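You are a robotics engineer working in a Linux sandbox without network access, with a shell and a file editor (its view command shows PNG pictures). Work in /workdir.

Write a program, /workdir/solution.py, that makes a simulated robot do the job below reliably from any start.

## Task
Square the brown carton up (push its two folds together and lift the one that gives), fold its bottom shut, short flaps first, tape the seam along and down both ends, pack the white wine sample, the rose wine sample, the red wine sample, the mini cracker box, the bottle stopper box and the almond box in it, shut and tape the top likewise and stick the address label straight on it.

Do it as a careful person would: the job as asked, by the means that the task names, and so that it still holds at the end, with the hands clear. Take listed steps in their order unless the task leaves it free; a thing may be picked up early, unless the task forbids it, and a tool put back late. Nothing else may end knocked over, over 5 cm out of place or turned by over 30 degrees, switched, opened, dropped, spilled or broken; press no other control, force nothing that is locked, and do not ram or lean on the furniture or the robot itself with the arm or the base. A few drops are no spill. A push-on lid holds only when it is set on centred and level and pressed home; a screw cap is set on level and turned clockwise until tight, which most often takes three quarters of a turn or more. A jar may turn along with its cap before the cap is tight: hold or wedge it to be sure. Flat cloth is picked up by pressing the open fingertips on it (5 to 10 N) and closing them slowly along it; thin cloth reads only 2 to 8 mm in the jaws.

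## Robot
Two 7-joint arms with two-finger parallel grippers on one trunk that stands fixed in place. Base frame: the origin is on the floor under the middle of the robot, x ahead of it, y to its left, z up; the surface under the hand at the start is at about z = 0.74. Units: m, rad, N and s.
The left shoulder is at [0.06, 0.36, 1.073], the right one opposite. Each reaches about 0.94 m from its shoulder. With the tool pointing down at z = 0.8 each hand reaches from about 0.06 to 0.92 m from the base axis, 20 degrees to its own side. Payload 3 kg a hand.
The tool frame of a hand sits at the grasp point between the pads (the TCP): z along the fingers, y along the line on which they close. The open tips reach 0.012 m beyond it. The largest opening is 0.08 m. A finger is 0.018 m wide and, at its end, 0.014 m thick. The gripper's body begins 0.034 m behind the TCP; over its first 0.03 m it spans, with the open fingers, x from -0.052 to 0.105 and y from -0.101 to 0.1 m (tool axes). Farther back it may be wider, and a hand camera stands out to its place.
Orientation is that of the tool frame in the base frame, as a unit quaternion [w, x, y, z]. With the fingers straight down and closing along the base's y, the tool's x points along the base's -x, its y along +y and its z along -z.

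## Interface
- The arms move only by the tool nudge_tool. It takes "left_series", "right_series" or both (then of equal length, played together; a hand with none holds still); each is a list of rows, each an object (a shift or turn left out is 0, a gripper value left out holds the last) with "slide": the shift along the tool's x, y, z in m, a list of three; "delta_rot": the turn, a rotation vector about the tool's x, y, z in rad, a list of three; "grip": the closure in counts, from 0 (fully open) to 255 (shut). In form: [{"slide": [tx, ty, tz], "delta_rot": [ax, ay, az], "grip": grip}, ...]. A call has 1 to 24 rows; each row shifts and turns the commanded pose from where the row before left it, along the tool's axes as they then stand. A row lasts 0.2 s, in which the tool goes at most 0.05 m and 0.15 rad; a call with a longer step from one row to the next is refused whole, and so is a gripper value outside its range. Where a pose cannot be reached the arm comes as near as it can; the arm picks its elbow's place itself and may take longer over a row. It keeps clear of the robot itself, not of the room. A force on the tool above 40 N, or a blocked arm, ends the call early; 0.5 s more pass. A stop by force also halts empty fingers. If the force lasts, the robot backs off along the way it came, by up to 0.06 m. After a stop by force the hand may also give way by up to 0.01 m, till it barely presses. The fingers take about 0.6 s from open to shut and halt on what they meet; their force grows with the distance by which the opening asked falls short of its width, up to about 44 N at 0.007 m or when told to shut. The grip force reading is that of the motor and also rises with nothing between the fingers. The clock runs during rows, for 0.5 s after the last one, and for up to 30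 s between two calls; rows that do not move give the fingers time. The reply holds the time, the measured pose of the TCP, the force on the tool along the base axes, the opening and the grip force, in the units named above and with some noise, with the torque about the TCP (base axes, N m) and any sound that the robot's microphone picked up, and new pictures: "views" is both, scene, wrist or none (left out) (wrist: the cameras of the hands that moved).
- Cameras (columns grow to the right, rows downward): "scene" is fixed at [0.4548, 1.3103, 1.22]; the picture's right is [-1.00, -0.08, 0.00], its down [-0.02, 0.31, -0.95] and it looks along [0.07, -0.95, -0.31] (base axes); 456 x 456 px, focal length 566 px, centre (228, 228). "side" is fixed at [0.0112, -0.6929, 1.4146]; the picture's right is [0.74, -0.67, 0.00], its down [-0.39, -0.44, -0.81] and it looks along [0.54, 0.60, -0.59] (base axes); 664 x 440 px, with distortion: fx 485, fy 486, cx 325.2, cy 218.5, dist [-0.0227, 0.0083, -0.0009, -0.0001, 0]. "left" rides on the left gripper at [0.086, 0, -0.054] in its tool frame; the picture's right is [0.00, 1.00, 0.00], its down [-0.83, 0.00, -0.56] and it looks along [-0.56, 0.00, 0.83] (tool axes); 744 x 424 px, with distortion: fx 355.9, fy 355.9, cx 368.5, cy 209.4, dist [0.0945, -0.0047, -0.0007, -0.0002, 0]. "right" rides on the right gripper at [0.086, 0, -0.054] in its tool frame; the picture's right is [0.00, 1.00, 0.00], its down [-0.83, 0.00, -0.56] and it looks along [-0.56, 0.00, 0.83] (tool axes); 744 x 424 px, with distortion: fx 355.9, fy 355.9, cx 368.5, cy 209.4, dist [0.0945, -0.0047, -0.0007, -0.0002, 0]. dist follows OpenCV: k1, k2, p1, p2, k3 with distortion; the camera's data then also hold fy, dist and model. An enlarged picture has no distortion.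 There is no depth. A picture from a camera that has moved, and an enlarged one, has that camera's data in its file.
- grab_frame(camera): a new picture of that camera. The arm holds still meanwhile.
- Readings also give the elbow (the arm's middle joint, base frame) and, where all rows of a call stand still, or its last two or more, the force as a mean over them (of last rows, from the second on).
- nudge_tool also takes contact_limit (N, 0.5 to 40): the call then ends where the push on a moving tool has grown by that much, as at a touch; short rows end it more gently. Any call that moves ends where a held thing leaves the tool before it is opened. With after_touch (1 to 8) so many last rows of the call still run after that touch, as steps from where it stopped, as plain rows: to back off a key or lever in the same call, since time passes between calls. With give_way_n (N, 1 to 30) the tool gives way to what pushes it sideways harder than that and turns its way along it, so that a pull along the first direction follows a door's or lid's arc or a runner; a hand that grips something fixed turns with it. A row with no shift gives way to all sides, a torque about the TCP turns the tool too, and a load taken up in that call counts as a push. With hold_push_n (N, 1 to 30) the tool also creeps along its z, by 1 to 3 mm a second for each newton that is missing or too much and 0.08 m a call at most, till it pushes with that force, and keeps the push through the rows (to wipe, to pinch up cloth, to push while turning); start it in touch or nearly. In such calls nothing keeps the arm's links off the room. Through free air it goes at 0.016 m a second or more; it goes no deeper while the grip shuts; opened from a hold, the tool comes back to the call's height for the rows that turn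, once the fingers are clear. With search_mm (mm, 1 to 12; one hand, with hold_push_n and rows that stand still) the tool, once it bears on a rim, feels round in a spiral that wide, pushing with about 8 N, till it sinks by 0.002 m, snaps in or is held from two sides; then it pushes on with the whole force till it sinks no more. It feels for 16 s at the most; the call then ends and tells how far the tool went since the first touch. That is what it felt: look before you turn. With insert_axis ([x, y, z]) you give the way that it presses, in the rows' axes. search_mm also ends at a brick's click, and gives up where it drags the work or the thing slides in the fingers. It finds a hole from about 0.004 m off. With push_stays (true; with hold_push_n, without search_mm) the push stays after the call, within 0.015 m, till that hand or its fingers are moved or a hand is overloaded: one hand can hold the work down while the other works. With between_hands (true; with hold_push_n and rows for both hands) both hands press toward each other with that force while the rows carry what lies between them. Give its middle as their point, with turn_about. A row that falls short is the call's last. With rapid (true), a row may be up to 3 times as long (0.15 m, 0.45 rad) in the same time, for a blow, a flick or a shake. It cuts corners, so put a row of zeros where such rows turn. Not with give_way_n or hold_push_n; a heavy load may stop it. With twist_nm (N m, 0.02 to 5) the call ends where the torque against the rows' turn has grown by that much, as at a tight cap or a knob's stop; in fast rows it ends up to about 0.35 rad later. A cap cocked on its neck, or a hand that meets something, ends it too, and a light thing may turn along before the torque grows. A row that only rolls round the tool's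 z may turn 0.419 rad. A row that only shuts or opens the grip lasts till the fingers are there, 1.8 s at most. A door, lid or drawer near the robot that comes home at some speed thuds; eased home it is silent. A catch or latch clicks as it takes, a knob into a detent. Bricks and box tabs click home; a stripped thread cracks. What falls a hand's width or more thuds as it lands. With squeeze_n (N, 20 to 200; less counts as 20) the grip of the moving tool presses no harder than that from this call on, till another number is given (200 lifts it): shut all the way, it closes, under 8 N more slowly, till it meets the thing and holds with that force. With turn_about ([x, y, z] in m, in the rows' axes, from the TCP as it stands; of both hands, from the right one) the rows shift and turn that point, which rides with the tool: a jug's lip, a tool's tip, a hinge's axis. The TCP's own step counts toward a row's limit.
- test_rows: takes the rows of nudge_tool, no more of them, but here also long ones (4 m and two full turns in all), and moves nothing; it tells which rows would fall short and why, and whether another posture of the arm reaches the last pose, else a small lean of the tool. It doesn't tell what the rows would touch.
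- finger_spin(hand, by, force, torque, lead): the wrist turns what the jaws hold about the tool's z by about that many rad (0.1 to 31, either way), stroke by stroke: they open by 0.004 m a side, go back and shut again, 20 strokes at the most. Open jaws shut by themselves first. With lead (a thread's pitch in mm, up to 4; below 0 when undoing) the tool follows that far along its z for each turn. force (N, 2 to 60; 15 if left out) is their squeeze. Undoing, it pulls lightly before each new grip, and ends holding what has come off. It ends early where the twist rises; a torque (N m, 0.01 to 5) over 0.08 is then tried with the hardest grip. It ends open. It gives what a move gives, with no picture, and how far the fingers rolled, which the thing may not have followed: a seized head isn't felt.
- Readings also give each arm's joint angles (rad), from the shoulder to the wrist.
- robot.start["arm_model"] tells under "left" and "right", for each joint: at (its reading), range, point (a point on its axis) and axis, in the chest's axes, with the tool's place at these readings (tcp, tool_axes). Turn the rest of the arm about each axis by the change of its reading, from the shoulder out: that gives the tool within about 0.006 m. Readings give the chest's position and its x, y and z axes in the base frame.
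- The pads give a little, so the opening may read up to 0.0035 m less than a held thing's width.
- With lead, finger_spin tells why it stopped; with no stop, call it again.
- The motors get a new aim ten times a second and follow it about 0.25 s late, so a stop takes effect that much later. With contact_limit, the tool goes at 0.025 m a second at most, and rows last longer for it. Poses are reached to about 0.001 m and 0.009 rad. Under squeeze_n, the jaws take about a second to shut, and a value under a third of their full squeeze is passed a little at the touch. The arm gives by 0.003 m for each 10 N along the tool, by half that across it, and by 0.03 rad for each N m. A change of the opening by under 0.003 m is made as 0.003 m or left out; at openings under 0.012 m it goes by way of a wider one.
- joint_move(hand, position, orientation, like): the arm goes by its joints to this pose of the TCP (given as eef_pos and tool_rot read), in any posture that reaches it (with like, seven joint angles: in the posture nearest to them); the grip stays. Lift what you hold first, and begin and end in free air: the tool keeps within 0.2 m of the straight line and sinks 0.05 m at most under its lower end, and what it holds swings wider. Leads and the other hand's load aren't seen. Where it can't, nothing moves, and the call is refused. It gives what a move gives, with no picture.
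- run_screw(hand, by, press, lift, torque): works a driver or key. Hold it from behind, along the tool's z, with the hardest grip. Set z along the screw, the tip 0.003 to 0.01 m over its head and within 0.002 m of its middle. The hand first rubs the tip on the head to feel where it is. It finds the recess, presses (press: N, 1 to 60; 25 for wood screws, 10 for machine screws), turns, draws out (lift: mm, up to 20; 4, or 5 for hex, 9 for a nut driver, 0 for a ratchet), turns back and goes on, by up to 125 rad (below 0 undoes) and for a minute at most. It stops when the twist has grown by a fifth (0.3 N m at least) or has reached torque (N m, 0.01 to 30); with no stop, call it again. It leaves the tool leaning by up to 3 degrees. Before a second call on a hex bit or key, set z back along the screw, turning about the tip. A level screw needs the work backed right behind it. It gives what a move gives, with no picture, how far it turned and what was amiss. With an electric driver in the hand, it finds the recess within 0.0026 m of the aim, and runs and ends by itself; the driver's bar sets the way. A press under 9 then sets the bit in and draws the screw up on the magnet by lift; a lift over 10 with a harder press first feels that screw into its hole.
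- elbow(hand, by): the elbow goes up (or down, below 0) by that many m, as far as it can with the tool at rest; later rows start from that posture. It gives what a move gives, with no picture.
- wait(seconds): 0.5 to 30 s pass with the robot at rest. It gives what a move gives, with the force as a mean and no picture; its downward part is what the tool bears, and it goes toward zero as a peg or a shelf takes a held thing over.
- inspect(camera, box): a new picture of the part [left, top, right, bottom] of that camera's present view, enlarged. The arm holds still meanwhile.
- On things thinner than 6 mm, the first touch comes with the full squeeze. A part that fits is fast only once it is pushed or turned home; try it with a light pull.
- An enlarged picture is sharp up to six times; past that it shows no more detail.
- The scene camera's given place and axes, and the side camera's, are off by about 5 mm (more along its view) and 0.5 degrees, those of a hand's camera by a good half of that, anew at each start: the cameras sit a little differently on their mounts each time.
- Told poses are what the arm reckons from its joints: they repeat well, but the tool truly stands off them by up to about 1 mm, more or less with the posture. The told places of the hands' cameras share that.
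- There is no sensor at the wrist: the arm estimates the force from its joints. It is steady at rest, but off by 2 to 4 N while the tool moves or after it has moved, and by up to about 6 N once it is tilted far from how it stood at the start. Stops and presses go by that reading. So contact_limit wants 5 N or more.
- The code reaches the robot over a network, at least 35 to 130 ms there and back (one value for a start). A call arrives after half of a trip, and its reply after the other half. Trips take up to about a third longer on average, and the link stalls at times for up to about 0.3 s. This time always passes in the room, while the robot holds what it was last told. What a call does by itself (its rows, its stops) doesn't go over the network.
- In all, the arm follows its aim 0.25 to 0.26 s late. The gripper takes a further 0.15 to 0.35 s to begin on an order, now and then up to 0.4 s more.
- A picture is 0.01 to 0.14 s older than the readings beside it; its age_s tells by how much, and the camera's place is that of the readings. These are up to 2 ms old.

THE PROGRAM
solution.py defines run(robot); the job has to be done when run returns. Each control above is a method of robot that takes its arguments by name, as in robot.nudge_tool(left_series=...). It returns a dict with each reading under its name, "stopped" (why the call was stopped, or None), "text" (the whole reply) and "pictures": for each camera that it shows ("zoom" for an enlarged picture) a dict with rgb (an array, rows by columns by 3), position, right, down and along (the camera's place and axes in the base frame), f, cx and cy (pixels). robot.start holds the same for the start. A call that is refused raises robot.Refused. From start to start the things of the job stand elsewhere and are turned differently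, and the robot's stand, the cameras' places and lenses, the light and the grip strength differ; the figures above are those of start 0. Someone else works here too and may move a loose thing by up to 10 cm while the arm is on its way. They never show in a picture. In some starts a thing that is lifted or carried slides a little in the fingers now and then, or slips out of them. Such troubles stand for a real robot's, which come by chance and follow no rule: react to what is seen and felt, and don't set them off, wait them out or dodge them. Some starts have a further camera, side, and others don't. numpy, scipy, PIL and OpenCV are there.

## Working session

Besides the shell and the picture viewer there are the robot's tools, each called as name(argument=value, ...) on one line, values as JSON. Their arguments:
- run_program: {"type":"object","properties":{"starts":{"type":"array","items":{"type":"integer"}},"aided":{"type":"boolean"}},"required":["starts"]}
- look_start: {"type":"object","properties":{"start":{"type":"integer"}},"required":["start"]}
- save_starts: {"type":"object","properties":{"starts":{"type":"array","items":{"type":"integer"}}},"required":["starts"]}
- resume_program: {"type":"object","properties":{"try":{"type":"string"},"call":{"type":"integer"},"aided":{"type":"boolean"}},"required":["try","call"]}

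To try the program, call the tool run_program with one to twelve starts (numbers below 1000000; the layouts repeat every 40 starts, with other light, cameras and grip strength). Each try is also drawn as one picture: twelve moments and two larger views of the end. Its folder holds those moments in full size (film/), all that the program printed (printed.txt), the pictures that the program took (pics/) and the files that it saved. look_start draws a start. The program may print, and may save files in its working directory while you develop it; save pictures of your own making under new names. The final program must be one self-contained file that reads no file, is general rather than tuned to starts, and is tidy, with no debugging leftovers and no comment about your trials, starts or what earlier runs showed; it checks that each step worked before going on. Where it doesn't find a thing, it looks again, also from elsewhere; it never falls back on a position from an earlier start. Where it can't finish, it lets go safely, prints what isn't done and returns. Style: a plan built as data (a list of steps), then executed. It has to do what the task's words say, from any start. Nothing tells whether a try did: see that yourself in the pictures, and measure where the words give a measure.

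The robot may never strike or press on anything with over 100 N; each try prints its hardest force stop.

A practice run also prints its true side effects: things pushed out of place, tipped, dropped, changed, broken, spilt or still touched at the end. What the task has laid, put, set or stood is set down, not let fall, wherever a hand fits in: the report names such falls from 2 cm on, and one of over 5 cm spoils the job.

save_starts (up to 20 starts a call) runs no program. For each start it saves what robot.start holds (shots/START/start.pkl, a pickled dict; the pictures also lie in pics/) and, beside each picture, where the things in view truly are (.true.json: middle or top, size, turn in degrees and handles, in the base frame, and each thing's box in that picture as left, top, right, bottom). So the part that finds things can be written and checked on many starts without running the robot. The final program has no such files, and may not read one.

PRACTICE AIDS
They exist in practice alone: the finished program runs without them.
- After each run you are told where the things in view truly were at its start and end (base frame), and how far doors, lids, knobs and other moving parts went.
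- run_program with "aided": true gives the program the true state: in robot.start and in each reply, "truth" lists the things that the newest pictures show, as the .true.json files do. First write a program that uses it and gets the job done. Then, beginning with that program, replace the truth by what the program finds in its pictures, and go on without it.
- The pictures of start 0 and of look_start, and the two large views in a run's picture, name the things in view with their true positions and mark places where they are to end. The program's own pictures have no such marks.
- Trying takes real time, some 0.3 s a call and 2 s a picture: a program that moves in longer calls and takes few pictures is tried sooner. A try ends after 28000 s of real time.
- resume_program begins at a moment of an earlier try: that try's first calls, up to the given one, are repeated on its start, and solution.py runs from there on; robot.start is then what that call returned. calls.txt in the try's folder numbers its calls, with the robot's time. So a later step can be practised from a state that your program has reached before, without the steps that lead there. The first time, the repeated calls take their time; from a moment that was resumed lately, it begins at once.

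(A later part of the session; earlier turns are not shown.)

```bash
cd /workdir && cat src/d_things.py src/g_carry.py src/j_tape.py
```

```text
# ---------------------------------------------------------------- the things of the job

@dataclass(frozen=True, eq=False)
class Shape:
    """A thing as it lies: its paint, the faces that bear it, and blocks (least and most corner) that it fills.

    The yaws are those at which it is looked for. A hand takes it at the grip, across the width that it has there.
    """
    paint: tuple
    faces: np.ndarray
    blocks: tuple
    yaws: range = range(0, 180, 10)
    grip: np.ndarray = None
    width: float = 0.0

    @property
    def size(self):
        return np.ptp(np.reshape(self.blocks, (-1, 3)), axis=0)


@dataclass
class Place:
    """Where a thing is: its middle and the bearing of its length."""
    middle: np.ndarray
    yaw: float
    shape: Shape = None

    @property
    def along(self):
        return heading(self.yaw)

    @property
    def across(self):
        return heading(self.yaw + 90)

    @property
    def axes(self):
        return np.column_stack([self.along, self.across, UP])

    def at(self, along=0.0, across=0.0, up=0.0):
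        return self.middle + self.axes @ (along, across, up)

    def outer(self, points):
        """Points given in the thing's own axes, in the base frame."""
        return points @ self.axes.T + self.middle

    def inner(self, points):
        return (points - self.middle) @ self.axes


def block_faces(least, most):
    """The top and the sides of a block."""
    (x0, y0, z0), (x1, y1, z1) = least, most
    foot, top = (np.array([(x0, y0, z), (x1, y0, z), (x1, y1, z), (x0, y1, z)]) for z in (z0, z1))
    sides = np.stack([foot, np.roll(foot, 1, 0), np.roll(top, 1, 0), top], 1)
    return np.concatenate([[top], sides]) if z1 > z0 else top[None]


def disc_faces(middle, radius):
    return np.array([[middle + radius * heading(a + b) for b in (0, 20, 180, 200)] for a in range(0, 180, 20)])


def lying(paint, *size):
    """The shapes of a small box: on its broad side, on its narrow side and on its end."""
    def shape(length, width, height):
        block = (-length / 2, -width / 2, 0.001), (length / 2, width / 2, height)
        return Shape(paint, block_faces(*block), (block,), grip=(height - 0.003) * UP, width=width)

    a, b, c = size
    return [shape(*sides) for sides in dict.fromkeys([(a, b, c), (a, c, b), (b, c, a)])]


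def fallen_gun(roll, pitch):
    """The tape gun as it may lie after a fall: rolled about its length, and its nose raised."""
    rotation = turn(ACROSS, -pitch) @ turn(AHEAD, roll)
    rim = [[SPOOL + 0.0535 * heading(a + b) + z * UP for b, z in ((0, -0.024), (20, -0.024), (20, 0.024), (0, 0.024))]
           for a in range(0, 360, 20)]
    faces = np.concatenate([block_faces(*HANDLE), rim, *(disc_faces(SPOOL + z * UP, 0.0535) for z in (-0.024, 0.024)),
                            block_faces(ROLLER - (0.012, 0.012, 0.024), ROLLER + (0.012, 0.012, 0.024))]) @ rotation.T
    lift = -min(faces[..., 2].min(), 0.058 * cos(roll)) * UP
    corners = [block_faces(*block).reshape(-1, 3) @ rotation.T + lift for block in GUN_BLOCKS]
    return Shape((RED, ORANGE), faces + lift, tuple((tuple(c.min(0)), tuple(c.max(0))) for c in corners), range(0, 360, 5),
                 rotation @ (GRIP - 0.014 * UP) + lift + 0.014 * UP, 0.022)


LENGTH, WIDTH, DEPTH, FLAP = 0.241, 0.172, 0.101, 0.086
CORNER = LENGTH / 2 + 0.002
BOTTOM_UP, UPRIGHT = TABLE + DEPTH + FLAP, TABLE + DEPTH + 0.002
GRIP = vec(-0.036, -0.018, 0.043)
SPOOL, ROLLER, ROLLER_RADIUS = vec(0.036, 0.009, 0.029), vec(0.141, -0.0505, 0.029), 0.012
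HANDLE = (-0.152, -0.0285, 0.015), (-0.023, -0.0075, 0.042)
GUN_BLOCKS = HANDLE, ((-0.018, -0.045, 0), (0.09, 0.063, 0.058)), ((0.09, -0.063, 0), (0.154, -0.007, 0.056))
IN_HAND = np.diag([-1.0, 1.0, -1.0])

# A colour is the range of each tone, measured from the table's own. A paint is one colour or several.
ANY = (-9, 9)
CARD = (-1.2, 0.7), (0.11, 0.36), (0.19, 0.52)
PAPER = (0.22, 9), (-0.08, 0.15), (-0.05, 0.25)
CREAM = (0.05, 9), (-0.04, 0.2), (0.03, 0.3)
BLACK = (-9, -0.4), (-0.12, 0.17), (-0.07, 0.5)
GOLD = ANY, (-0.05, 0.16), (0.15, 0.7)
RED = ANY, (0.5, 9), (-0.05, 0.35)
ORANGE = ANY, (0.3, 0.7), (0.45, 9)
GLARE = (0.42, 9), (-0.08, 0.15), (-0.07, 0.25)

GUN, FRAIL = "tape gun", "mini cracker box"
FLAT_GUN = Shape(RED, np.concatenate([block_faces(*HANDLE), disc_faces(SPOOL + 0.025 * UP, 0.036)]), GUN_BLOCKS,
                 range(0, 360, 5), GRIP, 0.022)
UPTURNED_GUN, GUN_ON_ROLLER, GUN_ON_ROLL = fallen_gun(180, 0), fallen_gun(90, 6.5), fallen_gun(-90, 21)
TABLE_TOP = (-0.4, -0.68, 0), (0.4, 0.68, 0)
BLANK = (-0.2035, -0.1368, 0.009), (0.2035, 0.1368, 0.009)
SHAPES = {
    "table": [Shape(((-0.55, 0.5), (-0.05, 0.05), (-0.06, 0.06)), block_faces(*TABLE_TOP), (TABLE_TOP,), range(-30, 31, 3))],
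    "carton": [Shape(CARD, block_faces(*BLANK), (((-0.205, -0.137, 0), (0.205, 0.137, 0.013)),), range(0, 180, 4))],
    GUN: [FLAT_GUN, UPTURNED_GUN, GUN_ON_ROLLER, GUN_ON_ROLL],
    "leaflet": [Shape((CREAM, CARD),
                      np.array([[(x, -0.21, 0), (x, 0.21, 0), (0.092, 0.21, 0.195), (0.092, -0.21, 0.195)] for x in (0, 0.185)]),
                      tuple(((0.47 * z, -0.212, 0), (0.195, 0.212, z + 0.025)) for z in np.arange(0, 0.25, 0.04)),
                      range(-40, 41, 4))],
    "label": [Shape(PAPER, block_faces((-0.0575, -0.0385, 0.075), (0.0575, 0.0385, 0.075)),
                    (((-0.034, -0.06, 0), (0.086, 0.06, 0.075)), ((-0.057, -0.038, 0.07), (0, 0.038, 0.075))),
                    range(-80, 81, 10))],
    FRAIL: lying((ANY, (0, 0.33), (0.55, 9)), 0.085, 0.042, 0.034),
    "white wine sample": lying((ANY, (-9, -0.13), (0.05, 9)), 0.1, 0.036, 0.036),
    "red wine sample": lying(((-9, 0), (0.4, 9), (-0.25, 0.1)), 0.1, 0.036, 0.036),
    "rose wine sample": lying(((-0.35, 9), (0.2, 0.55), (-0.17, 0.08)), 0.1, 0.036, 0.036),
    "almond box": lying((ANY, (-9, -0.04), (-9, -0.1)), 0.068, 0.042, 0.03),
    "bottle stopper box": lying((BLACK, GOLD, GLARE), 0.072, 0.032, 0.032),
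}


def box_at(middle, yaw, hinges):
    """The standing box. Its middle is at the height of the upper flaps' hinges; its block leaves it a little play."""
    return Place(at_height(middle, hinges), yaw, Shape(CARD, None, (((-0.133, -0.098, -0.19), (0.133, 0.098, 0.095)),)))


@dataclass(frozen=True)
class Item:
    """A thing to pack: where along the box and how high the hand lets go, and how far from the middle it is shoved."""
    name: str
    along: float
    height: float
    shove: float


ITEMS = [
    Item("white wine sample", 0.0245, 0.796, 0.062),
    Item("rose wine sample", -0.0255, 0.785, 0.062),
    Item("red wine sample", 0.0245, 0.796, 0.043),
    Item(FRAIL, -0.0255, 0.787, 0.038),
    Item("bottle stopper box", 0.002, 0.781, 0),
    Item("almond box", 0.0, 0.795, 0),
]
MOVABLE = [GUN] + [item.name for item in ITEMS]


# ---------------------------------------------------------------- room
# What moves is filled with balls, each a row of x, y, z and radius.

HAND_BALLS = np.array(
    [(0, y, z, 0.023) for y in np.linspace(-0.082, 0.082, 9) for z in (-0.057, -0.09)]
    + [(0.0845, 0, -0.054, 0.02), (0.05, 0, -0.085, 0.015), (-0.036, 0, -0.052, 0.018), (0, -0.065, -0.118, 0.025)]
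    + [(0, 0, z, 0.046) for z in (-0.13, -0.17, -0.21, -0.25)])


def finger_balls(opening):
    return np.array([(0, side * (opening / 2 + out), z, 0.009) for side in (1, -1)
                     for out, z in ((0.007, 0.003), (0.009, -0.01), (0.013, -0.022), (0.017, -0.034))])


def carried(balls, *poses):
    """Balls given in the tool's axes, at each of the tool's poses."""
    return np.vstack([np.column_stack([balls[:, :3] @ rotation.T + p, balls[:, 3]]) for p, rotation in poses])


def hand_balls(opening, *poses):
    return carried(np.vstack([HAND_BALLS, finger_balls(opening)]), *poses)


@cache
def block_balls(least, most, step=0.025):
    """Points that fill a block."""
    return grid(*(np.append(first, span(first, last, step)) for first, last in zip(least, most)), 0)


def place_balls(place):
    return carried(np.vstack([block_balls(*block) for block in place.shape.blocks]), (place.middle, place.axes))


@dataclass
class Stage:
    """What a part of the job takes: ways of the hands, each as (hand, opening, poses), and balls for what they move."""
    ways: list
    loads: list = ()

    def balls(self):
        return np.vstack([*self.loads, *(hand_balls(opening, *poses) for _, opening, poses in self.ways)])

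    def comfort(self, rig, needed=0.0):
        """The least comfort of the arms, or the first that is less than needed."""
        least = np.inf
        for hand, _, poses in self.ways:
            least = min(least, rig.comfort(hand, poses))
            if least < needed:
                break
        return least


def room(balls, places):
    """The least gap between balls and things, 0.05 at most, and below zero where they cut into each other."""
    gap = 0.05
    for place in places:
        near = balls[np.hypot(balls[:, 0] - place.middle[0], balls[:, 1] - place.middle[1]) < place.shape.size.max() + 0.06]
        points = place.inner(near[:, :3])
        for least, most in place.shape.blocks:
            x, y, z = np.maximum(least - points, points - most).T
            outside = np.sqrt(np.maximum(x, 0) ** 2 + np.maximum(y, 0) ** 2 + np.maximum(z, 0) ** 2)
            gap = (outside + np.minimum(np.maximum(np.maximum(x, y), z), 0) - near[:, 3]).min(initial=gap)
    return gap


def covered(points, place, margin):
    """Which points lie over or under a thing, or within a margin of that."""
    flat = place.inner(points)[..., :2]
    return np.any([np.maximum(least[:2] - flat, flat - most[:2]).max(-1) < margin
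                   for least, most in place.shape.blocks], 0)


# ---------------------------------------------------------------- taking things and setting them down

@dataclass(frozen=True)
class Hold:
    """How a hand takes a thing across its width: at which end the camera is, how far off its grip, how tilted."""
    hand: str
    end: int
    offset: float
    pitch: float = 0
    roll: float = 0
    margin: float = 0.011

    def pose(self, place):
        rotation = turn(place.across, self.pitch) @ turn(place.along, self.roll) @ aimed(-UP, self.end * place.along)
        deeper = 0.01 * max(abs(sin(self.pitch)), abs(sin(self.roll)))
        return place.outer(place.shape.grip - (self.end * self.offset, 0, deeper)), rotation

    @property
    def level(self):
        """The hold as it is once the pads have rolled the thing square to themselves."""
        return replace(self, roll=0)

    def opening(self, place):
        return place.shape.width + 2 * self.margin

    def way(self, place):
        """Four poses that lead from free air down to the thing."""
        pose = self.pose(place)
        return [*rising(self.hand, pose, FREE)[::-1], moved(pose, 0.05 * UP), pose]

    def twist(self, pose):
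        """How far the wrist is wound from the middle of its range."""
        return wrap(bearing(pose[1][:, 0]) - bearing(pose[0] - SHOULDER[self.hand]) - 135 * SIDE[self.hand])

    def onward(self, place, goal):
        """The poses that take the thing on to a goal, if there is one, turning the way round that the wrist can."""
        def wound(pose):
            return bearing(pose[0] - SHOULDER[self.hand]) + self.twist(pose)

        if goal is None:
            return []
        first = moved(self.pose(place), 0.045 * UP)
        if goal[1][2, 2] > -0.3:
            ahead = turn(UP, np.clip(wrap(place.yaw), -25, 25) - place.yaw) @ first[1]
            return self.onward(place, (first[0], ahead)) + [goal]
        yaw = wound(goal) - wound(first)
        unwound = goal[0], turn(UP, -yaw) @ goal[1]
        return [(p, turn(UP, share * yaw) @ rotation) for share in np.linspace(0, 1, 4)
                for p, rotation in [between(first, unwound, share)]]

    def suits(self, rig, place, others, goal=None):
        balls = hand_balls(self.opening(place), *self.way(place))
        return (abs(self.twist(self.pose(place))) < 150 and (balls[:, 2] - balls[:, 3]).min() > TABLE + 0.003
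                and room(balls, [place]) > 0 and room(balls, others) > (0.001 if place.shape in SHAPES[GUN] else 0.003)
                and rig.comfort(self.hand, self.way(place) + self.onward(place, goal)) > 0.1)


GUN_HOLD = Hold(RIGHT, -1, 0, margin=0.014)
PACKING_HOLDS = [Hold(LEFT, end, offset, margin=margin) for margin in (0.011, 0.007) for offset in (0.005, 0.018)
                 for end in (-1, 1)]
MOVING_HOLDS = sorted((Hold(hand, end, offset, pitch, roll, margin) for hand in HANDS for end in (-1, 1)
                       for offset in (0, 0.018, -0.018) for pitch in (0, 15, -15, 30, -30, 45, -45)
                       for roll in (0, 15, -15, 27, -27) for margin in (0.011, 0.007)),
                      key=lambda hold: abs(hold.pitch) + 2 * abs(hold.roll) + 600 * abs(hold.offset) - 5000 * hold.margin
                      + 200 * (hold.hand == RIGHT))
GUN_HOLDS = [GUN_HOLD, *sorted((hold for hold in MOVING_HOLDS if not hold.offset), key=lambda hold: hold.hand == LEFT)]


def first_hold(job, name, holds, goal=None):
    place, others = job.eyes.places[name], job.eyes.others(name)
    return next((hold for hold in holds if hold.suits(job.rig, place, others, goal)), None)


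def approach(job, hold, place, goal):
    """Brings an open hand over a thing, in a posture from which it can carry the thing to a goal."""
    rig, way = job.rig, hold.way(place)
    if np.linalg.norm(rig.aim[OTHER[hold.hand]][0] - way[0][0]) < 0.4:
        rig.rest(OTHER[hold.hand])
    rig.rise(hold.hand, FREE)
    rig.grip({hold.hand: hold.opening(place)})
    rig.swing(hold.hand, *way, *hold.onward(place, goal))
    rig.move(hold.hand, way[1])


def grip_lightly(rig, hand, width):
    """Closes the jaws in short strokes, each ending a little narrower, till they just bear on a frail thing."""
    rig.grip({hand: width + 0.006}, squeeze=200)
    for gap in (0.0015, 0, -0.0006, -0.0009):
        rig.grip({hand: width + gap + 0.004})
        rig.grip({hand: width + gap})
        if rig.reading[hand + "_gripper_force"] > 1.4:
            return


def take(job, name, holds, goal):
    """Grips a thing with the first of some holds that suits, and tells which; None if none does."""
    rig, eyes = job.rig, job.eyes
    for _ in range(5):
        seen, hold = eyes.places[name], first_hold(job, name, holds, goal)
        if not hold or seen.shape in (GUN_ON_ROLLER, GUN_ON_ROLL):
            return None
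        hand = hold.hand
        log('   ', name, *vars(hold).values())  # dev
        approach(job, hold, seen, goal)
        view = eyes.view(hand)
        rig.move(hand, hold.way(seen)[2])
        place = eyes.locate(name, view, eyes.view(hand))
        place.yaw = seen.yaw + wrap(place.yaw - seen.yaw, place.shape.yaws.stop)
        if place.shape is not seen.shape or np.linalg.norm(place.middle - seen.middle) > 0.01 or abs(place.yaw - seen.yaw) > 10:
            continue
        if rig.aim[hand][0][2] > FREE:
            approach(job, hold, place, goal)
        *_, near, grasp = hold.way(place)
        rig.move(hand, near, moved(grasp, 0.03 * UP), pace=0.01)
        if rig.move(hand, grasp, pace=0.004, touch=8):
            continue
        if name == FRAIL:
            grip_lightly(rig, hand, place.shape.width)
        else:
            rig.grip({hand: 0}, squeeze=200 if name == GUN else 20)
        if name == FRAIL: log('    frail', rig.width(hand), rig.reading[hand + "_gripper_force"])  # dev
        if rig.holds(hand) and abs(rig.width(hand) - place.shape.width) < 0.008:
            job.held = name, hold
            return hold
        rig.grip({hand: hold.opening(place)})
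    raise Trouble(f"the {name} was not caught")


def low_way(job, poses):
    """A way for the hand that holds something, lifted just clear of all things, so that its load cannot fall far."""
    name, hold = job.held
    place, others = job.eyes.places[name], job.eyes.others(name)
    p, rotation = hold.pose(place)
    load = np.vstack([HAND_BALLS, finger_balls(place.shape.width), carried(place_balls(place), (-p @ rotation, rotation.T))])
    way, lifts = poses[:1] + in_steps(poses, 0.02, 0.12), []
    for pose in way:
        balls = carried(load, pose)
        least = max(0, TABLE + 0.045 - (balls[:, 2] - balls[:, 3]).min())
        lifts.append(next(lift for lift in least + np.arange(0, 1, 0.01) if room(balls + (0, 0, lift, 0), others) > 0.012))
    steps = np.abs(np.arange(len(way)) - np.arange(len(way))[:, None])
    return [moved(pose, lift * UP) for pose, lift in zip(way, (lifts - 0.05 * np.maximum(0, steps - 1)).max(1))]


def carry(job, *poses):
    """Takes what a hand holds through some poses, or over them where things are in the way."""
    hand = job.held[1].hand
    job.rig.move(hand, *low_way(job, [job.rig.aim[hand], *poses]), gently=True, pace=0.028)


def set_down(job, place, pose):
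    """Lowers what a hand holds to a pose till it is felt to stand, and lets go of it."""
    rig, (name, hold) = job.rig, job.held
    rig.move(hold.hand, moved(pose, 0.02 * UP), gently=True)
    rig.move(hold.hand, moved(pose, -0.003 * UP * (name != FRAIL)), pace=0.002, touch=6)
    rig.grip({hold.hand: hold.opening(place)})
    job.eyes.places[name], job.held = place, None
    rig.rise(hold.hand, FREE)


def put_at(job, place):
    """Carries what a hand holds to a place and sets it down there."""
    hold = job.held[1].level
    carry(job, *hold.onward(place, job.rig.aim[hold.hand])[::-1])
    set_down(job, place, hold.pose(place))


# ---------------------------------------------------------------- taping
# The right hand holds the gun upright from the side and draws it from the far end toward the robot.

WALL, DOWN = CORNER + ROLLER_RADIUS, 0.046
COMING = (WALL + 0.025, -0.035, 0, 0.15), (WALL + 0.025, -DOWN, 0, 0.015)
LEAVING = (-WALL - 0.025, -DOWN, 38), (-WALL - 0.035, -0.035, 35, 0.15)
GUN_BALLS = np.array([(*IN_HAND @ (vec(x, y, 0.029) - GRIP), radius) for x, y, radius in
                      ((0.036, 0.009, 0.058), (0.125, -0.036, 0.036), (-0.14, -0.018, 0.02))])


def roller_pose(box, along, up, lean, aside=0.0):
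    """The hand's pose with the roller's middle at a place of the box, the handle leaning toward the robot."""
    rotation = aimed(box.across, UP * cos(lean) - box.along * sin(lean))
    return box.at(along, -aside, up) - rotation @ IN_HAND @ (ROLLER - GRIP), rotation


def ready_pose(box):
    """The gun upright beside the box, its roller low over the table."""
    return roller_pose(box, 0, TABLE + 0.08 - box.middle[2], 20, 0.16)


def taping_stage(box):
    way = [roller_pose(box, *stop) for stop in (*COMING, (WALL, 0.002, -10), (0.03, 0.01, 8), (-CORNER, 0.01, 48),
                                                (-WALL, -DOWN, 55), *LEAVING)]
    return Stage([(RIGHT, 0.022, [ready_pose(box), *way, ready_pose(box)])], [carried(GUN_BALLS, *way)])


def tip_gun_over(job):
    """Pushes a gun that stands on its edge over onto its underside."""
    rig, gun = job.rig, job.eyes.places[GUN]
    way = gun.across * (1 if gun.shape is GUN_ON_ROLLER else -1)
    top = at_height(gun.outer(np.mean(gun.shape.blocks[1], 0)), TABLE + 0.1)
    hand = min(HANDS, key=lambda hand: stretch(hand, top))
    first, last = ((top + reach * way, aimed(-UP, -AHEAD)) for reach in (-0.055, 0.035))
    rig.rest(OTHER[hand])
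    rig.rise(hand, FREE)
    rig.grip({hand: 0})
    rig.swing(hand, *rising(hand, first, FREE)[::-1], first, last)
    rig.move(hand, moved(first, 0.08 * UP), first, pace=0.02)
    rig.move(hand, last, pace=0.005, touch=10)
    rig.rise(hand, FREE)
    job.eyes.locate(GUN)


def turn_gun(job):
    """For a gun taken upside down: the left hand holds it by the handle's end and turns it round."""
    rig, gun = job.rig, job.eyes.places[GUN]
    carry(job, *GUN_HOLD.onward(gun, (vec(0.47, min(-0.1, job.box.middle[1] - 0.24), 0.98), aimed(ACROSS, UP))))
    side = rig.aim[RIGHT][0], aimed(ACROSS, UP)
    turning = [(side[0] + 0.014 * ACROSS + 0.1 * UP, aimed(-UP, heading(yaw))) for yaw in (90, 45, 0, -45, -90)]
    rig.grip({LEFT: 0.05})
    rig.swing(LEFT, moved(turning[0], 0.06 * UP + 0.15 * ACROSS), *turning)
    rig.move(LEFT, moved(turning[0], 0.06 * UP))
    rig.move(LEFT, turning[0], pace=0.01)
    rig.grip({LEFT: 0}, squeeze=200)
    try:
        if not rig.holds(LEFT):
            raise Trouble("the left hand missed the tape gun")
        rig.grip({RIGHT: 0.05})
        rig.move(RIGHT, moved(side, -0.1 * ACROSS), pace=0.02)
        rig.move(LEFT, *turning[1:], gently=True)
        rig.move(RIGHT, side, pace=0.01)
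        rig.grip({RIGHT: 0}, squeeze=200)
        gun.shape = FLAT_GUN
    finally:
        rig.grip({LEFT: OPEN})
    rig.shift(LEFT, 0.06 * UP, 0.25 * ACROSS)


def gun_suits(job, gun, *more):
    """Whether the right hand can take the gun from a place to the box, among the things on the table and some more."""
    return GUN_HOLD.suits(job.rig, gun, [*job.eyes.others(GUN), *more], ready_pose(job.spot))


def put_gun_away(job, coming):
    """Sees to it that the gun lies flat where it is easy to take, and out of the way of a coming stage."""
    busy = busy_room(coming(job))
    for _ in range(6):
        gun = job.eyes.places[GUN]
        if gun.shape in (GUN_ON_ROLLER, GUN_ON_ROLL):
            tip_gun_over(job)
        elif gun.shape is FLAT_GUN and room(busy, [gun]) > 0.002 and gun_suits(job, gun, job.spot):
            return
        elif not move_thing(job, GUN, busy):
            break
    raise Trouble("the tape gun cannot be got at")


def press_flaps_shut(rig, box):
    shut = box.at(-0.02, 0, TIP - 0.004), aimed(-UP, -box.along)
    rig.grip({LEFT: OPEN})
    rig.swing(LEFT, moved(shut, 0.13 * UP + 0.12 * box.across), moved(shut, 0.1 * UP), shut)
    rig.move(LEFT, moved(shut, 0.1 * UP), moved(shut, 0.05 * UP))
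    rig.move(LEFT, shut, pace=0.005, pressing=True)


def steady_box(rig, box):
    """Takes the left hand off the seam, and has it hold the box by its left flap."""
    rotation = leaning(box.across, 40, box.across)
    steady = box.at(-0.02, 0.055, 0.003) - TIP * rotation[:, 2], rotation
    rig.shift(LEFT, 0.04 * UP, pace=0.01)
    rig.shift(LEFT, 0.03 * UP + 0.05 * box.across - 0.03 * box.along)
    rig.move(LEFT, moved(steady, 0.04 * UP + 0.02 * box.across - 0.03 * box.along), moved(steady, 0.015 * UP))
    rig.move(LEFT, steady, pace=0.002, pressing=True)


def draw_tape(job):
    """Takes the gun, rolls its tape up the far end, along the seam and down the near end, and cuts it there."""
    rig, eyes, box = job.rig, job.eyes, job.box

    def at(along, up, lean):
        p, rotation = roller_pose(box, along, up, lean)
        return p - slid * rotation[:, 0], rotation @ turn(ACROSS, -tipped)

    def shifted():
        """How far the gun has slid and tipped in the hand, beyond what may be an error of the picture."""
        change = eyes.handle() - gripped
        return change - np.clip(change, (-0.002, -1.5), (0.002, 1.5))

    if not take(job, GUN, [GUN_HOLD], ready_pose(box)) or eyes.places[GUN].shape is not FLAT_GUN:
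        raise Trouble("the tape gun does not lie ready")
    gripped = np.clip(eyes.handle(), (-0.02, -3), (-0.011, 3))
    press_flaps_shut(rig, box)
    carry(job, *GUN_HOLD.onward(eyes.places[GUN], ready_pose(box)))
    rig.call("elbow", hand=RIGHT, by=1.29 - rig.reading["right_elbow"][2])  # under a lower elbow the wrist flips
    slid, tipped = shifted()
    if abs(slid) > 0.004 or abs(tipped) > 6:
        raise Trouble("the tape gun has slid in the hand")
    rig.move(RIGHT, *(roller_pose(box, *stop) for stop in COMING),
             *(at(WALL + gap, -DOWN, 0) for gap in (0.018, 0.01, 0.004, 0, -0.004)), pace=0.028, pressing=True)
    rig.move(RIGHT, *(at(CORNER + 0.008 * cos(a), 0.002 + 0.009 * sin(a), -10) for a in range(0, 91, 15)),
             at(0.095, 0.0105, 0), pace=0.004, pressing=True)
    steady_box(rig, box)
    slid, _ = shifted()
    rig.move(RIGHT, *(at(s, 0.01, np.interp(s, [-CORNER, 0.03, 0.095], [48, 8, 0])) for s in span(0.095, -CORNER, 0.01)),
             pace=0.02, pressing=True)
    slid, _ = shifted()
    rig.move(RIGHT, *(at(-CORNER - 0.008 * sin(a), 0.002 + 0.009 * cos(a), 48 + a / 13) for a in span(0, 90, 15)),
             at(-WALL + 0.004, -DOWN, 55), pace=0.004, pressing=True)
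    for first, last in ((55, 37), (37, 31)):
        rig.move(RIGHT, *(at(-WALL + 0.002, -DOWN, lean) for lean in span(first, last, 2)), pace=0.008, pressing=True)
        if "snap" in rig.reading["text"]:
            break
    rig.move(RIGHT, at(-WALL - 0.008, -DOWN, 37), *(roller_pose(box, *stop) for stop in LEAVING),
             *low_way(job, [roller_pose(box, *LEAVING[1]), ready_pose(box)])[::2], pace=0.028)


def is_taped(job):
    return min(job.eyes.box(HANDS, CREASED, SHUT)[1::2]) > 75 and job.eyes.tape()


def tape_seam(job, coming):
    """Tapes the box's upper seam, once more if the tape has a gap, and lays the gun clear of a coming stage."""
    for _ in range(3):
        if is_taped(job):
            tape_pictures(job.box)  # dev
            return
        put_gun_away(job, lambda job: taping_stage(job.box))
        centre_box(job)
        draw_tape(job)
        put_at(job, gun_parking(job, busy_room(coming(job))) or job.eyes.places[GUN])
        job.rig.shift(LEFT, 0.02 * UP + 0.01 * job.box.across, 0.12 * UP + 0.15 * job.box.across)
        job.rig.move(LEFT, watch_pose(LEFT, job.box))
    raise Trouble("the seam is not taped")
```

```bash
cd /workdir && cat src/x_plan.py src/y_run.py src/z_dev.py src/i_flaps.py src/k_pack.py
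```

```text
# ---------------------------------------------------------------- the plan

class Job:
    """The robot and what is known of the work so far."""

    def __init__(self, robot):
        self.rig = Rig(robot)
        self.eyes = Eyes(self.rig)
        self.flat = self.spot = self.tube = self.gun_home = self.held = self.pinch = None
        self.squeezed = self.on_end = False

    @property
    def box(self):
        return self.eyes.places["carton"]

    def crowding(self, balls):
        """What it costs to take up some room: little for an item in the way, more for the gun, most for what must stay."""
        weights = {"leaflet": 3, "label": 3, GUN: 0.3, "table": 0, "carton": 0}
        return sum(weight * (gap < 0.008) * (1 + 10 * (0.008 - gap)) for name, place in self.eyes.places.items()
                   if (weight := weights.get(name, 0.015)) for gap in [room(balls, [place])])


def look_round(job):
    missing = job.eyes.learn(job.eyes.survey())
    for name, place in job.eyes.places.items(): compare(name, place, 0.003)  # dev
    for name in missing:
        job.eyes.locate(name)
    job.gun_home = job.eyes.places[GUN]


def clear_hands(job):
    """Takes the hands off the work and rests them. What they hold is put back, what they lost is looked for."""
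    rig, (name, hold) = job.rig, job.held or (None, None)
    if job.held and not rig.holds(hold.hand):
        job.held = None
    empty = [hand for hand in HANDS if not (job.held and hand == hold.hand)]
    with suppress(Trouble):
        rig.follow({hand: [moved(rig.pose(hand), -0.03 * rig.pose(hand)[1][:, 2])] for hand in empty}, pace=0.01)
    for hand in sorted(empty, key=lambda hand: -rig.pose(hand)[0][2]):
        with suppress(Trouble):
            rig.rise(hand, FREE)
        rig.swing(hand, REST[hand])
    if job.held:
        put_at(job, job.eyes.places[name])
        rig.rest(hold.hand)
    elif name:
        job.eyes.locate(name)


@dataclass(frozen=True)
class Step:
    """A step of the plan. Each looks at the state of the work first and checks its result, so it can be tried again."""
    name: str
    action: object
    arguments: tuple = ()
    attempts: int = 4
    needed: bool = True


PLAN = [
    Step("look round", look_round),
    Step("make room", make_room),
    Step("square the carton up", square_up),
    Step("stand the carton bottom up", stand_up),
    Step("fold the bottom shut", fold_flaps),
    Step("tape the bottom", tape_seam, (box_work,)),
    Step("lay the tape gun aside", put_gun_away, (box_work,)),
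    Step("turn the box over", turn_over, attempts=2),
    *(Step(f"pack the {item.name}", pack, (item,)) for item in ITEMS),
    Step("fold the top shut", fold_flaps),
    Step("tape the top", tape_seam, (label_work,)),
    Step("put the tape gun back", put_gun_away, (label_work,), attempts=2, needed=False),
    Step("stick the label on", stick_label),
    Step("press the label down", press_label, attempts=2),
    Step("take the hands clear", clear_hands),
]


def carry_out(job, step):
    """Tells whether a step worked within its attempts."""
    mishaps = Trouble, job.rig.robot.Refused
    for _ in range(step.attempts):
        try:
            if job.held:
                clear_hands(job)
            step.action(job, *step.arguments)
            return True
        except mishaps as mishap:
            print(f"{step.name}: {mishap}")
            trouble(job)  # dev
            with suppress(*mishaps):
                clear_hands(job)
    return False


def run(robot):
    job, undone = Job(robot), list(PLAN)
    for step in PLAN:
        if carry_out(job, step):
            undone.remove(step)
        elif step.needed:
            break
    print("Not done: " + "; ".join(step.name for step in undone) if undone else "The parcel is packed, taped and labelled.")

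import sys, pickle, base64, traceback, time
np.set_printoptions(precision=4, suppress=True, linewidth=200)
_LOG = open('log.txt', 'w'); TRUTH = {}; ROBOT = None
def log(*a): print(*a, file=_LOG, flush=True)
def note(r):
    tr = r.get('truth'); new = {}
    if tr:
        for t in (tr['things'] if isinstance(tr, dict) else tr): new[t['name']] = t
    TRUTH.update(new); return new
def peek(cam, show=True):
    new = note(ROBOT.grab_frame(camera=cam)); c = new.get('brown carton', {})
    if show: log('   PEEK', cam, c.get('centre'), c.get('yaw'), c.get('tilt'), ' '.join('%s=%.0f' % (''.join(w[0] for w in n.split()[2:]), t['now']) for n, t in sorted(new.items()) if 'now' in t and abs(t['now']) > 0.6 and 'left wall' not in n and 'back wall' not in n))
def zoom(cam, P, half):
    c = CAMS[cam] if cam in CAMS else ROBOT.grab_frame(camera=cam)['pictures'][cam]
    if cam in ('scene', 'side'): CAMS[cam] = c
    d = np.asarray(P) - c['position']; z = d @ c['along']
    u = c['cx'] + c['f'] * (d @ c['right']) / z; v = c['cy'] + c['f'] * (d @ c['down']) / z; h = half * c['f'] / z
    H, W = c['rgb'].shape[:2]
    note(ROBOT.inspect(camera=cam, box=[int(max(0, u - h * W / H)), int(max(0, v - h)), int(min(W, u + h * W / H)), int(min(H, v + h))]))
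CAMS = {}
_call = Rig.call
def _logged(self, control, **a):
    aim = dict(self.aim); s = _call(self, control, **a); r = self.reading
    heard = [x for x in r['text'].split('\n') if 'heard' in x]
    for h in HANDS:
        if h + '_series' in a or a.get('hand') == h or np.linalg.norm(self.force(h)) > 7:
            p, R = self.pose(h); e = apart((p, R), aim[h])[1]; F = self.force(h); jm = control == 'joint_move' and a['hand'] == h
            loud = jm or s or heard or np.linalg.norm(F) > 7 or e > 0.025 or np.linalg.norm(p - aim[h][0]) > 0.004
            log('%s%.1f' % (' ' if loud else '.', r['clock']), h[0], np.round(p, 3), *(('jm', np.round(self.joints(h), 2)) if jm else ('e', np.round((p - aim[h][0]) * 1000).astype(int), '%.2f' % e, 'F', np.round(F).astype(int), 'w%.3f' % self.width(h), np.round(self.joints(h), 2) if e > 0.05 else '')), (s or '')[:70].replace('stopped in ', ''), *[x[:60] for x in heard])
    return s
Rig.call = _logged
_N = [0]; STEP = ['']
def keep(eyes, hand, r):
    new = note(r); pic = dict(r['pictures'][hand]); pic['rgb'] = cv2.imencode('.png', pic['rgb'])[1]; _N[0] += 1
    pickle.dump(dict(hand=hand, tag=STEP[0], pic=pic, truth=dict(TRUTH), cams=_pack(eyes.cameras), places=_pack(eyes.places), reading={k: v for k, v in eyes.rig.reading.items() if k.startswith(('left', 'right', 'clock'))}), open('view%03d_%s_%s.pkl' % (_N[0], STEP[0], hand[0]), 'wb'))
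def compare(name, place, least=0):
    try:
        per = 180; extra = ''
        if name == 'box':
            end = 'bottom' if place.middle[2] > 0.88 else 'top'
            P = [vec(*TRUTH['brown carton %s %s flap' % (s, end)]['pivot']) for s in ('front', 'back')]
            t = Place((P[0] + P[1]) / 2, bearing(TRUTH['brown carton front %s flap' % end]['axis']))
            extra = ' '.join('%s%.0f' % (s[0], TRUTH['brown carton %s %s flap' % (s, end)]['now']) for s in ('left', 'right', 'front', 'back')) + ' w%.0f z%.3f' % (TRUTH['brown carton right wall']['now'], t.middle[2])
        else:
            q = TRUTH[{'carton': 'brown carton', 'tube': 'brown carton', GUN: 'red tape gun', 'label': 'address label', 'leaflet': 'carton leaflet'}.get(name, name)]
            t = Place(vec(*q['centre']), q['yaw']); extra = 'tilt %d' % q['tilt'] if q['tilt'] else ''
            if name == 'carton': t.middle = t.at(0.085); per = 360
            if name == 'tube': a = TRUTH['brown carton right wall']['now']; t.middle = t.at(0.17 * cos(a)); extra = 'angle %.0f' % a
            if name == 'leaflet': t.middle = t.at(0, -0.092)
            if name in ('label', 'leaflet'): t.yaw += 90
        d = (place.middle - t.middle)[:2]
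        if np.linalg.norm(d) >= least: log('    CMP', name, np.round(place.middle[:2], 3), '%.0f' % place.yaw, 'err', np.round(d * 1000).astype(int), '%.1f' % wrap(place.yaw - t.yaw, per), extra)
    except KeyError: pass
def packed(item):
    box = JOB.box; out = []
    for i in ITEMS[:ITEMS.index(item) + 1]:
        if t := TRUTH.get(i.name): c = box.inner(vec(*t['centre'])); out.append('%s %d,%d,%d y%d t%d' % (i.name[:3], c[0] * 1000, c[1] * 1000, t['centre'][2] * 1000 - 740, wrap(t['yaw'] - box.yaw - 90, 180), t['tilt']))
    log('    IN', ' | '.join(out))
def true_seat(p, R):
    t = TRUTH.get('red tape gun')
    return np.round((R.T @ (vec(*t['centre']) - p) - IN_HAND @ (vec(0, 0, .029) - GRIP)) * 1000) if t else ''
def tape_pictures(box):
    if ZOOMS:
        zoom('scene', box.at(0, 0, -0.02), 0.17)
def label_report(box):
    if t := TRUTH.get('address label'): log('    LABEL', np.round(box.inner(vec(*t['centre'])) * 1000), 'yaw %.1f tilt %s' % (wrap(t['yaw'] + 90 - box.yaw, 180), t['tilt']))
ZOOMS = True; _T = [0]
def trouble(job):
    log('TROUBLE %s @%s' % (str(sys.exc_info()[1])[:110], ' '.join(f.name + ':%d' % f.lineno for f in traceback.extract_tb(sys.exc_info()[2])[1:])))
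    _T[0] += 1; _save(job, 't%d' % _T[0])
    if _T[0] > 5: raise KeyboardInterrupt
def _pack(o):
    if isinstance(o, Place): return {'__place': (o.middle, o.yaw, next(((n, i) for n, L in SHAPES.items() for i, s in enumerate(L) if s is o.shape), o.shape and 'box'))}
    if isinstance(o, Camera): return {'__cam': (o.error, o.table)}
    if isinstance(o, tuple) and len(o) == 2 and isinstance(o[1], Hold): return {'__held': (o[0], vars(o[1]))}
    if isinstance(o, dict): return {k: _pack(v) for k, v in o.items()}
    return o
def _unpack(o):
    if not isinstance(o, dict): return o
    if '__cam' in o: return Camera(*o['__cam'])
    if '__held' in o: h = Hold(**o['__held'][1]); return o['__held'][0], GUN_HOLD if h == GUN_HOLD else h
    if '__seat' in o: return None
    if '__place' in o:
        m, y, s = o['__place']; return box_at(m, y, m[2]) if s == 'box' else Place(m, y, s and SHAPES[s[0]][s[1]])
    return {k: _unpack(v) for k, v in o.items()}
def _save(job, name):
    pickle.dump({'job': _pack({k: v for k, v in vars(job).items() if k not in ('rig', 'eyes')}), 'eyes': _pack({k: v for k, v in vars(job.eyes).items() if k != 'rig'}), 'aim': job.rig.aim, 'truth': TRUTH, 'clock': ROBOT.wait(seconds=0.5)['clock']}, open('state_%s.pkl' % name, 'wb'))
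NAMES = 'look room square stand fold tape gun flip pack0 pack1 pack2 pack3 pack4 pack5 fold2 tape2 gun2 label press clear'.split()
def run(robot):
    global ROBOT, JOB
    ROBOT = robot; note(robot.start); JOB = job = Job(robot); first = 0; assert len(NAMES) == len(PLAN)
    CAMS.update({k: v for k, v in robot.start.get('pictures', {}).items() if k in ('scene', 'side')})
    if STATE:
        st = pickle.loads(base64.b64decode(STATE)); first = NAMES.index(FIRST)
        vars(job).update(_unpack(st['job'])); vars(job.eyes).update(_unpack(st['eyes'])); job.rig.aim = {h: st['aim'][h] if apart(st['aim'][h], job.rig.pose(h))[0] < 0.012 else job.rig.pose(h) for h in HANDS}; TRUTH.update(st['truth'])
        job.gun_home = job.gun_home or job.eyes.places.get(GUN)
        with suppress(Exception): CAMS['side'] = ROBOT.grab_frame(camera='side')['pictures']['side']
    try:
        if EXP:
            job.rig.aim = {h: job.rig.pose(h) for h in HANDS}
            if not exp(job): return
        if STATE and AFTER_TROUBLE: clear_hands(job)
        for name, step in list(zip(NAMES, PLAN))[first:]:
            _save(job, name); STEP[0] = name
            if name == LAST: break
            log('==', name, '%.0f' % job.rig.reading['clock'], time.strftime('%H:%M'))
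            if not carry_out(job, step) and step.needed: log('GAVE UP'); break
        else: _save(job, 'end'); log('DONE')
    except KeyboardInterrupt: log('TOO MANY')
    except Exception: log('CRASH', traceback.format_exc()[-700:])


# ---------------------------------------------------------------- folding the flaps
# The box's length points away from the robot, its "across" to the robot's left.

STANDING, CREASED, SHUT = (0, 0, 0, 0), (75, 50, 75, 50), (90, 90, 90, 90)
FOLD_STATES = STANDING, (72, 0, 72, 0), (75, 50, 75, 0), (75, 0, 75, 50), CREASED, SHUT


def short_flap_pose(box, hand, angle):
    """An open hand whose inner finger has folded the short flap at its end to an angle."""
    end, camera = (1 if hand == far_hand(box) else -1), SIDE[far_hand(box)]
    lever = np.interp(angle, [0, 40], [0.06, 0.05])
    inward = lever * sin(angle) - 0.002 * cos(angle) - np.interp(angle, [80, 110], [0.054, 0.042])
    height = lever * cos(angle) + 0.002 * sin(angle) - 0.004 + TIP
    return box.at(end * (LENGTH / 2 - inward), -0.0265 * camera, height), aimed(-UP, camera * box.across)


def edge_pose(box, hand, angle, press, lean=15):
    """An open hand with both fingertips on the edge of the long flap at its side, folded to an angle."""
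    outward = SIDE[hand] * box.across
    rotation = leaning(outward, lean, outward)
    edge = box.at(0, SIDE[hand] * (WIDTH / 2 - FLAP * sin(angle)), FLAP * cos(angle) + 0.00175 * sin(angle) - press)
    return edge - TIP * rotation[:, 2], rotation


def folding_stage(box):
    return Stage([(hand, OPEN, [short_flap_pose(box, hand, angle) for angle in (-15, 40, 122)]) for hand in HANDS],
                 [place_balls(box)])


def fold_short_flaps(rig, box):
    """Folds both short flaps well past level and holds them there, so that they stay nearly shut."""
    far = far_hand(box)

    def sweep(first, last):
        rig.follow({hand: [short_flap_pose(box, hand, a) for a in span(first, last, 8)] for hand in HANDS},
                   pressing=True)

    for hand in (OTHER[far], far):
        ready = short_flap_pose(box, hand, -15)
        above = moved(ready, 0.05 * UP)
        aside = moved(above, 0.08 * UP + 0.15 * SIDE[hand] * box.across - 0.05 * box.along * (hand == far))
        rig.swing(hand, aside, above, ready, short_flap_pose(box, hand, 122))
        rig.move(hand, above, ready)
    sweep(-15, 122)
    rig.wait(5)
    sweep(122, 50)
    rig.follow({hand: [(at_height(rig.aim[hand][0], box.middle[2] + 0.115), rig.aim[hand][1])] for hand in HANDS})


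def crease_long_flap(rig, box, hand, first=0.0, midway=None):
    """Folds a long flap flat from the angle at which it stands, and holds it there so that it stays half shut."""
    def pressed(angle):
        return edge_pose(box, hand, angle, 0.0045, np.interp(angle, [0, 35, 60], [15, 30, 15]) if midway else 15)

    rig.move(hand, edge_pose(box, hand, first, -0.05), edge_pose(box, hand, first, -0.012))
    rig.move(hand, pressed(first), pace=0.002, pressing=True)
    rig.move(hand, *map(pressed, span(first, 35, 4)), pressing=True)
    if midway:
        midway()
    rig.move(hand, *map(pressed, span(35, 88, 5)), pressing=True)
    rig.wait(4)
    rig.move(hand, *(edge_pose(box, hand, a, np.interp(a, [30, 88], [-0.005, 0.002])) for a in span(88, 30, 7)))
    rig.move(hand, moved(rig.aim[hand], 0.06 * UP + 0.1 * SIDE[hand] * box.across), watch_pose(hand, box))


def fold_three_flaps(job):
    """Short flaps first; one hand holds them down till the first long flap is over them."""
    rig, holder = job.rig, far_hand(job.box)
    folder = OTHER[holder]
    fold_short_flaps(rig, job.box)
    rig.shift(folder, 0.3 * SIDE[folder] * job.box.across + 0.08 * UP)
    rig.swing(folder, watch_pose(folder, job.box), *(edge_pose(job.box, folder, angle, 0) for angle in (0, 88)))
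    job.eyes.box([folder], (72, 0, 72, 0))
    box = job.box
    hold = box.at(0, 0.05 * SIDE[holder], TIP - 0.004), aimed(-UP, SIDE[holder] * box.across)

    def let_go():
        rig.shift(holder, 0.03 * UP, pace=0.01)
        rig.shift(holder, 0.085 * UP)
        rig.move(holder, watch_pose(holder, box))

    rig.move(holder, moved(hold, 0.11 * UP), moved(hold, 0.05 * UP))
    rig.move(holder, hold, pace=0.005, pressing=True)
    crease_long_flap(rig, box, folder, midway=let_go)


def fold_flaps(job):
    rig, eyes = job.rig, job.eyes
    rig.grip({LEFT: OPEN, RIGHT: OPEN})
    for _ in range(5):
        folds = dict(zip(HANDS, eyes.box(HANDS, *FOLD_STATES[:-1])[1::2]))
        hand = min(folds, key=folds.get)
        if folds[hand] > 30:
            return
        if max(folds.values()) < 30:
            centre_box(job)
            fold_three_flaps(job)
        else:
            crease_long_flap(rig, job.box, hand, folds[hand] * (folds[hand] > 8))
    raise Trouble("a long flap stands up again")


# ---------------------------------------------------------------- shifting the box and turning it over

def wall_pose(hand, middle, across, roll, press):
    """An open hand with its fingertips on a long wall, at one side of a point in the box, rolled with the box."""
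    outward = SIDE[hand] * across
    rotation = turn(across, roll) @ leaning(outward, 80, UP)
    return middle + outward * (WIDTH / 2 + 0.004 - press) - TIP * rotation[:, 2], rotation


def wall_poses(stops, press):
    return {hand: [wall_pose(hand, *stop, press) for stop in stops] for hand in HANDS}


def quarter_turns(box, spot):
    """Two quarter turns, each a list of (grip point, across, roll): onto the box's end, and on onto its bottom."""
    def stops(first, last, across, roll):
        return [(first, box.across, roll), (at_height(first, 0.99), box.across, roll),
                (at_height((first + last) / 2, 0.99), unit(box.across + across), roll + 45),
                (at_height(last, 0.99), across, roll + 90), (last, across, roll + 90)]

    level = TABLE + LENGTH / 2 + 0.062
    return (stops(box.at(-0.06, 0, -0.04), at_height(box.at(0.055), level), box.across, -30),
            stops(at_height(box.at(0.009), level), at_height(spot.at(0.06), UPRIGHT - 0.015), spot.across, -90))


def turning_stage(box):
    first, second = quarter_turns(box, box)
    swept = carried(block_balls((-0.17, -0.09, -0.17), (0.17, 0.09, -0.15)), (box.middle, box.axes))
    return Stage([(hand, OPEN, way + wall_poses(second[-1:], -0.03)[hand])
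                  for hand, way in wall_poses(first + second, 0).items()], [swept])


def come_to_walls(rig, stops):
    rig.grip({LEFT: OPEN, RIGHT: OPEN})
    for hand, way in wall_poses(stops, -0.03).items():
        rig.swing(hand, moved(way[0], (FREE - way[0][0][2]) * UP + 0.05 * SIDE[hand] * stops[0][1]), *way)


def leave_walls(rig, box):
    rig.follow({hand: [moved(rig.aim[hand], 0.04 * SIDE[hand] * box.across + 0.25 * UP)] for hand in HANDS})


def centre_box(job):
    """Slides the box back to its spot between both hands, if it has strayed."""
    rig, box, spot = job.rig, job.box, job.spot
    if np.linalg.norm((box.middle - spot.middle)[:2]) < 0.025 and abs(box.yaw - spot.yaw) < 7:
        return
    folds = job.eyes.box(HANDS, *FOLD_STATES)
    stops = [(at_height(place.at(0.06), box.middle[2] - 0.012), place.across, 0) for place in (job.box, spot)]
    come_to_walls(rig, stops)
    rig.follow(wall_poses(stops[:1], -0.03))
    rig.follow(wall_poses(stops, 0.003), pace=0.004, swing=0.03, pressing=True)
    rig.follow(wall_poses(stops[1:], -0.03), pace=0.006)
    leave_walls(rig, spot)
    job.eyes.places["carton"] = box_at(spot.middle, spot.yaw, box.middle[2])
    job.eyes.box(HANDS, folds)


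def turn_over(job):
    rig = job.rig
    if job.box.middle[2] == BOTTOM_UP:
        first, second = quarter_turns(job.box, job.spot)
        come_to_walls(rig, second if job.on_end else first + second)
        for stops in (first, second)[job.on_end:]:
            middle, across, roll = stops[-1]
            rig.follow(wall_poses(stops[:1], -0.03))
            rig.follow(wall_poses(stops[:1], 0.004), pace=0.004, pressing=True)
            rig.follow(wall_poses(stops[1:-1] + [(middle + 0.012 * UP, across, roll)], 0.004),
                       pace=0.02, swing=0.1, gently=True, pressing=True)
            rig.follow(wall_poses([(middle - 0.002 * UP, across, roll)], 0.004), pace=0.002, pressing=True)
            job.on_end = not job.on_end
            rig.follow(wall_poses(stops[-1:], -0.03), pace=0.006)
        job.eyes.places["carton"] = box_at(job.spot.middle, job.spot.yaw, UPRIGHT)
        leave_walls(rig, job.spot)
    job.eyes.box(HANDS, STANDING)


# ---------------------------------------------------------------- packing

def inside_pose(box, along, z):
    """The left hand in the open box, which it fills from side to side; it leans to get nearer to an end."""
    lean = np.interp(along, [-0.0255, -0.013, 0.008, 0.0245], [-10, 0, 0, 10])
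    return at_height(box.at(along, -0.0255), z), leaning(-box.along, lean, box.across)


def packing_goal(box):
    return inside_pose(box, 0, 0.82)


def shove(rig, box, item):
    """Pushes an item toward its end of the box with the back of a finger, unless something lies in the finger's way."""
    side = np.sign(item.along)
    rig.grip({LEFT: 0})
    rig.move(LEFT, inside_pose(box, -0.016 * side, 0.805), pace=0.02)
    if rig.move(LEFT, inside_pose(box, -0.016 * side, 0.787), inside_pose(box, 0, 0.779), pace=0.003, touch=8):
        return
    rig.grip({LEFT: 2 * (item.shove - 0.022)})
    rocking = (0.008, -0.008, 0.004) if item is ITEMS[1] else (0.008,)
    rig.move(LEFT, *(inside_pose(box, along * side, 0.779) for along in rocking), pace=0.004)
    rig.shift(LEFT, 0.03 * UP - 0.004 * side * box.along, pace=0.01)


def put_in(job, item):
    rig, eyes = job.rig, job.eyes
    eyes.box([RIGHT], STANDING)
    box, width = job.box, rig.width(LEFT)
    carry(job, *job.held[1].onward(eyes.places[item.name], packing_goal(box)))
    rig.move(LEFT, inside_pose(box, 0, 0.88), gently=True, pace=0.02)
    if not rig.move(LEFT, inside_pose(box, item.along, item.height + 0.015), pace=0.004, touch=8):
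        rig.move(LEFT, inside_pose(box, item.along, item.height), pace=0.002, touch=6)
    low = rig.aim[LEFT][0][2] < item.height + 0.012
    rig.grip({LEFT: width + 0.012})
    job.held = None
    rig.shift(LEFT, 0.025 * UP, pace=0.01)
    if item.shove and low:
        shove(rig, box, item)
    rig.move(LEFT, inside_pose(box, 0, 0.88), inside_pose(box, 0, 1.04), pace=0.03)


def is_packed(job, item):
    over = inside_pose(job.box, 0, 1.04)
    if sum(apart(job.rig.aim[LEFT], over)) > 0.05:
        job.rig.swing(LEFT, over)
    return job.eyes.in_box(job.eyes.view(LEFT), item.name)


def pack(job, item):
    centre_box(job)
    try:
        for _ in range(3):
            job.eyes.come_to_watch(job.box, RIGHT)
            fallen_in = covered(job.eyes.places[item.name].middle, job.box, -0.015)
            if fallen_in or take(job, item.name, PACKING_HOLDS, packing_goal(job.box)):
                break
            clear_items(job, busy_room(box_work(job)), [item.name])
        else:
            raise Trouble(f"the {item.name} cannot be got at")
    except Unseen as unseen:
        print(f"{unseen} on the table; looking into the box")
    if job.held:
        put_in(job, item)
    if not is_packed(job, item):
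        raise Trouble(f"the {item.name} is not in the box")
    del job.eyes.places[item.name]
    packed(item)  # dev
```

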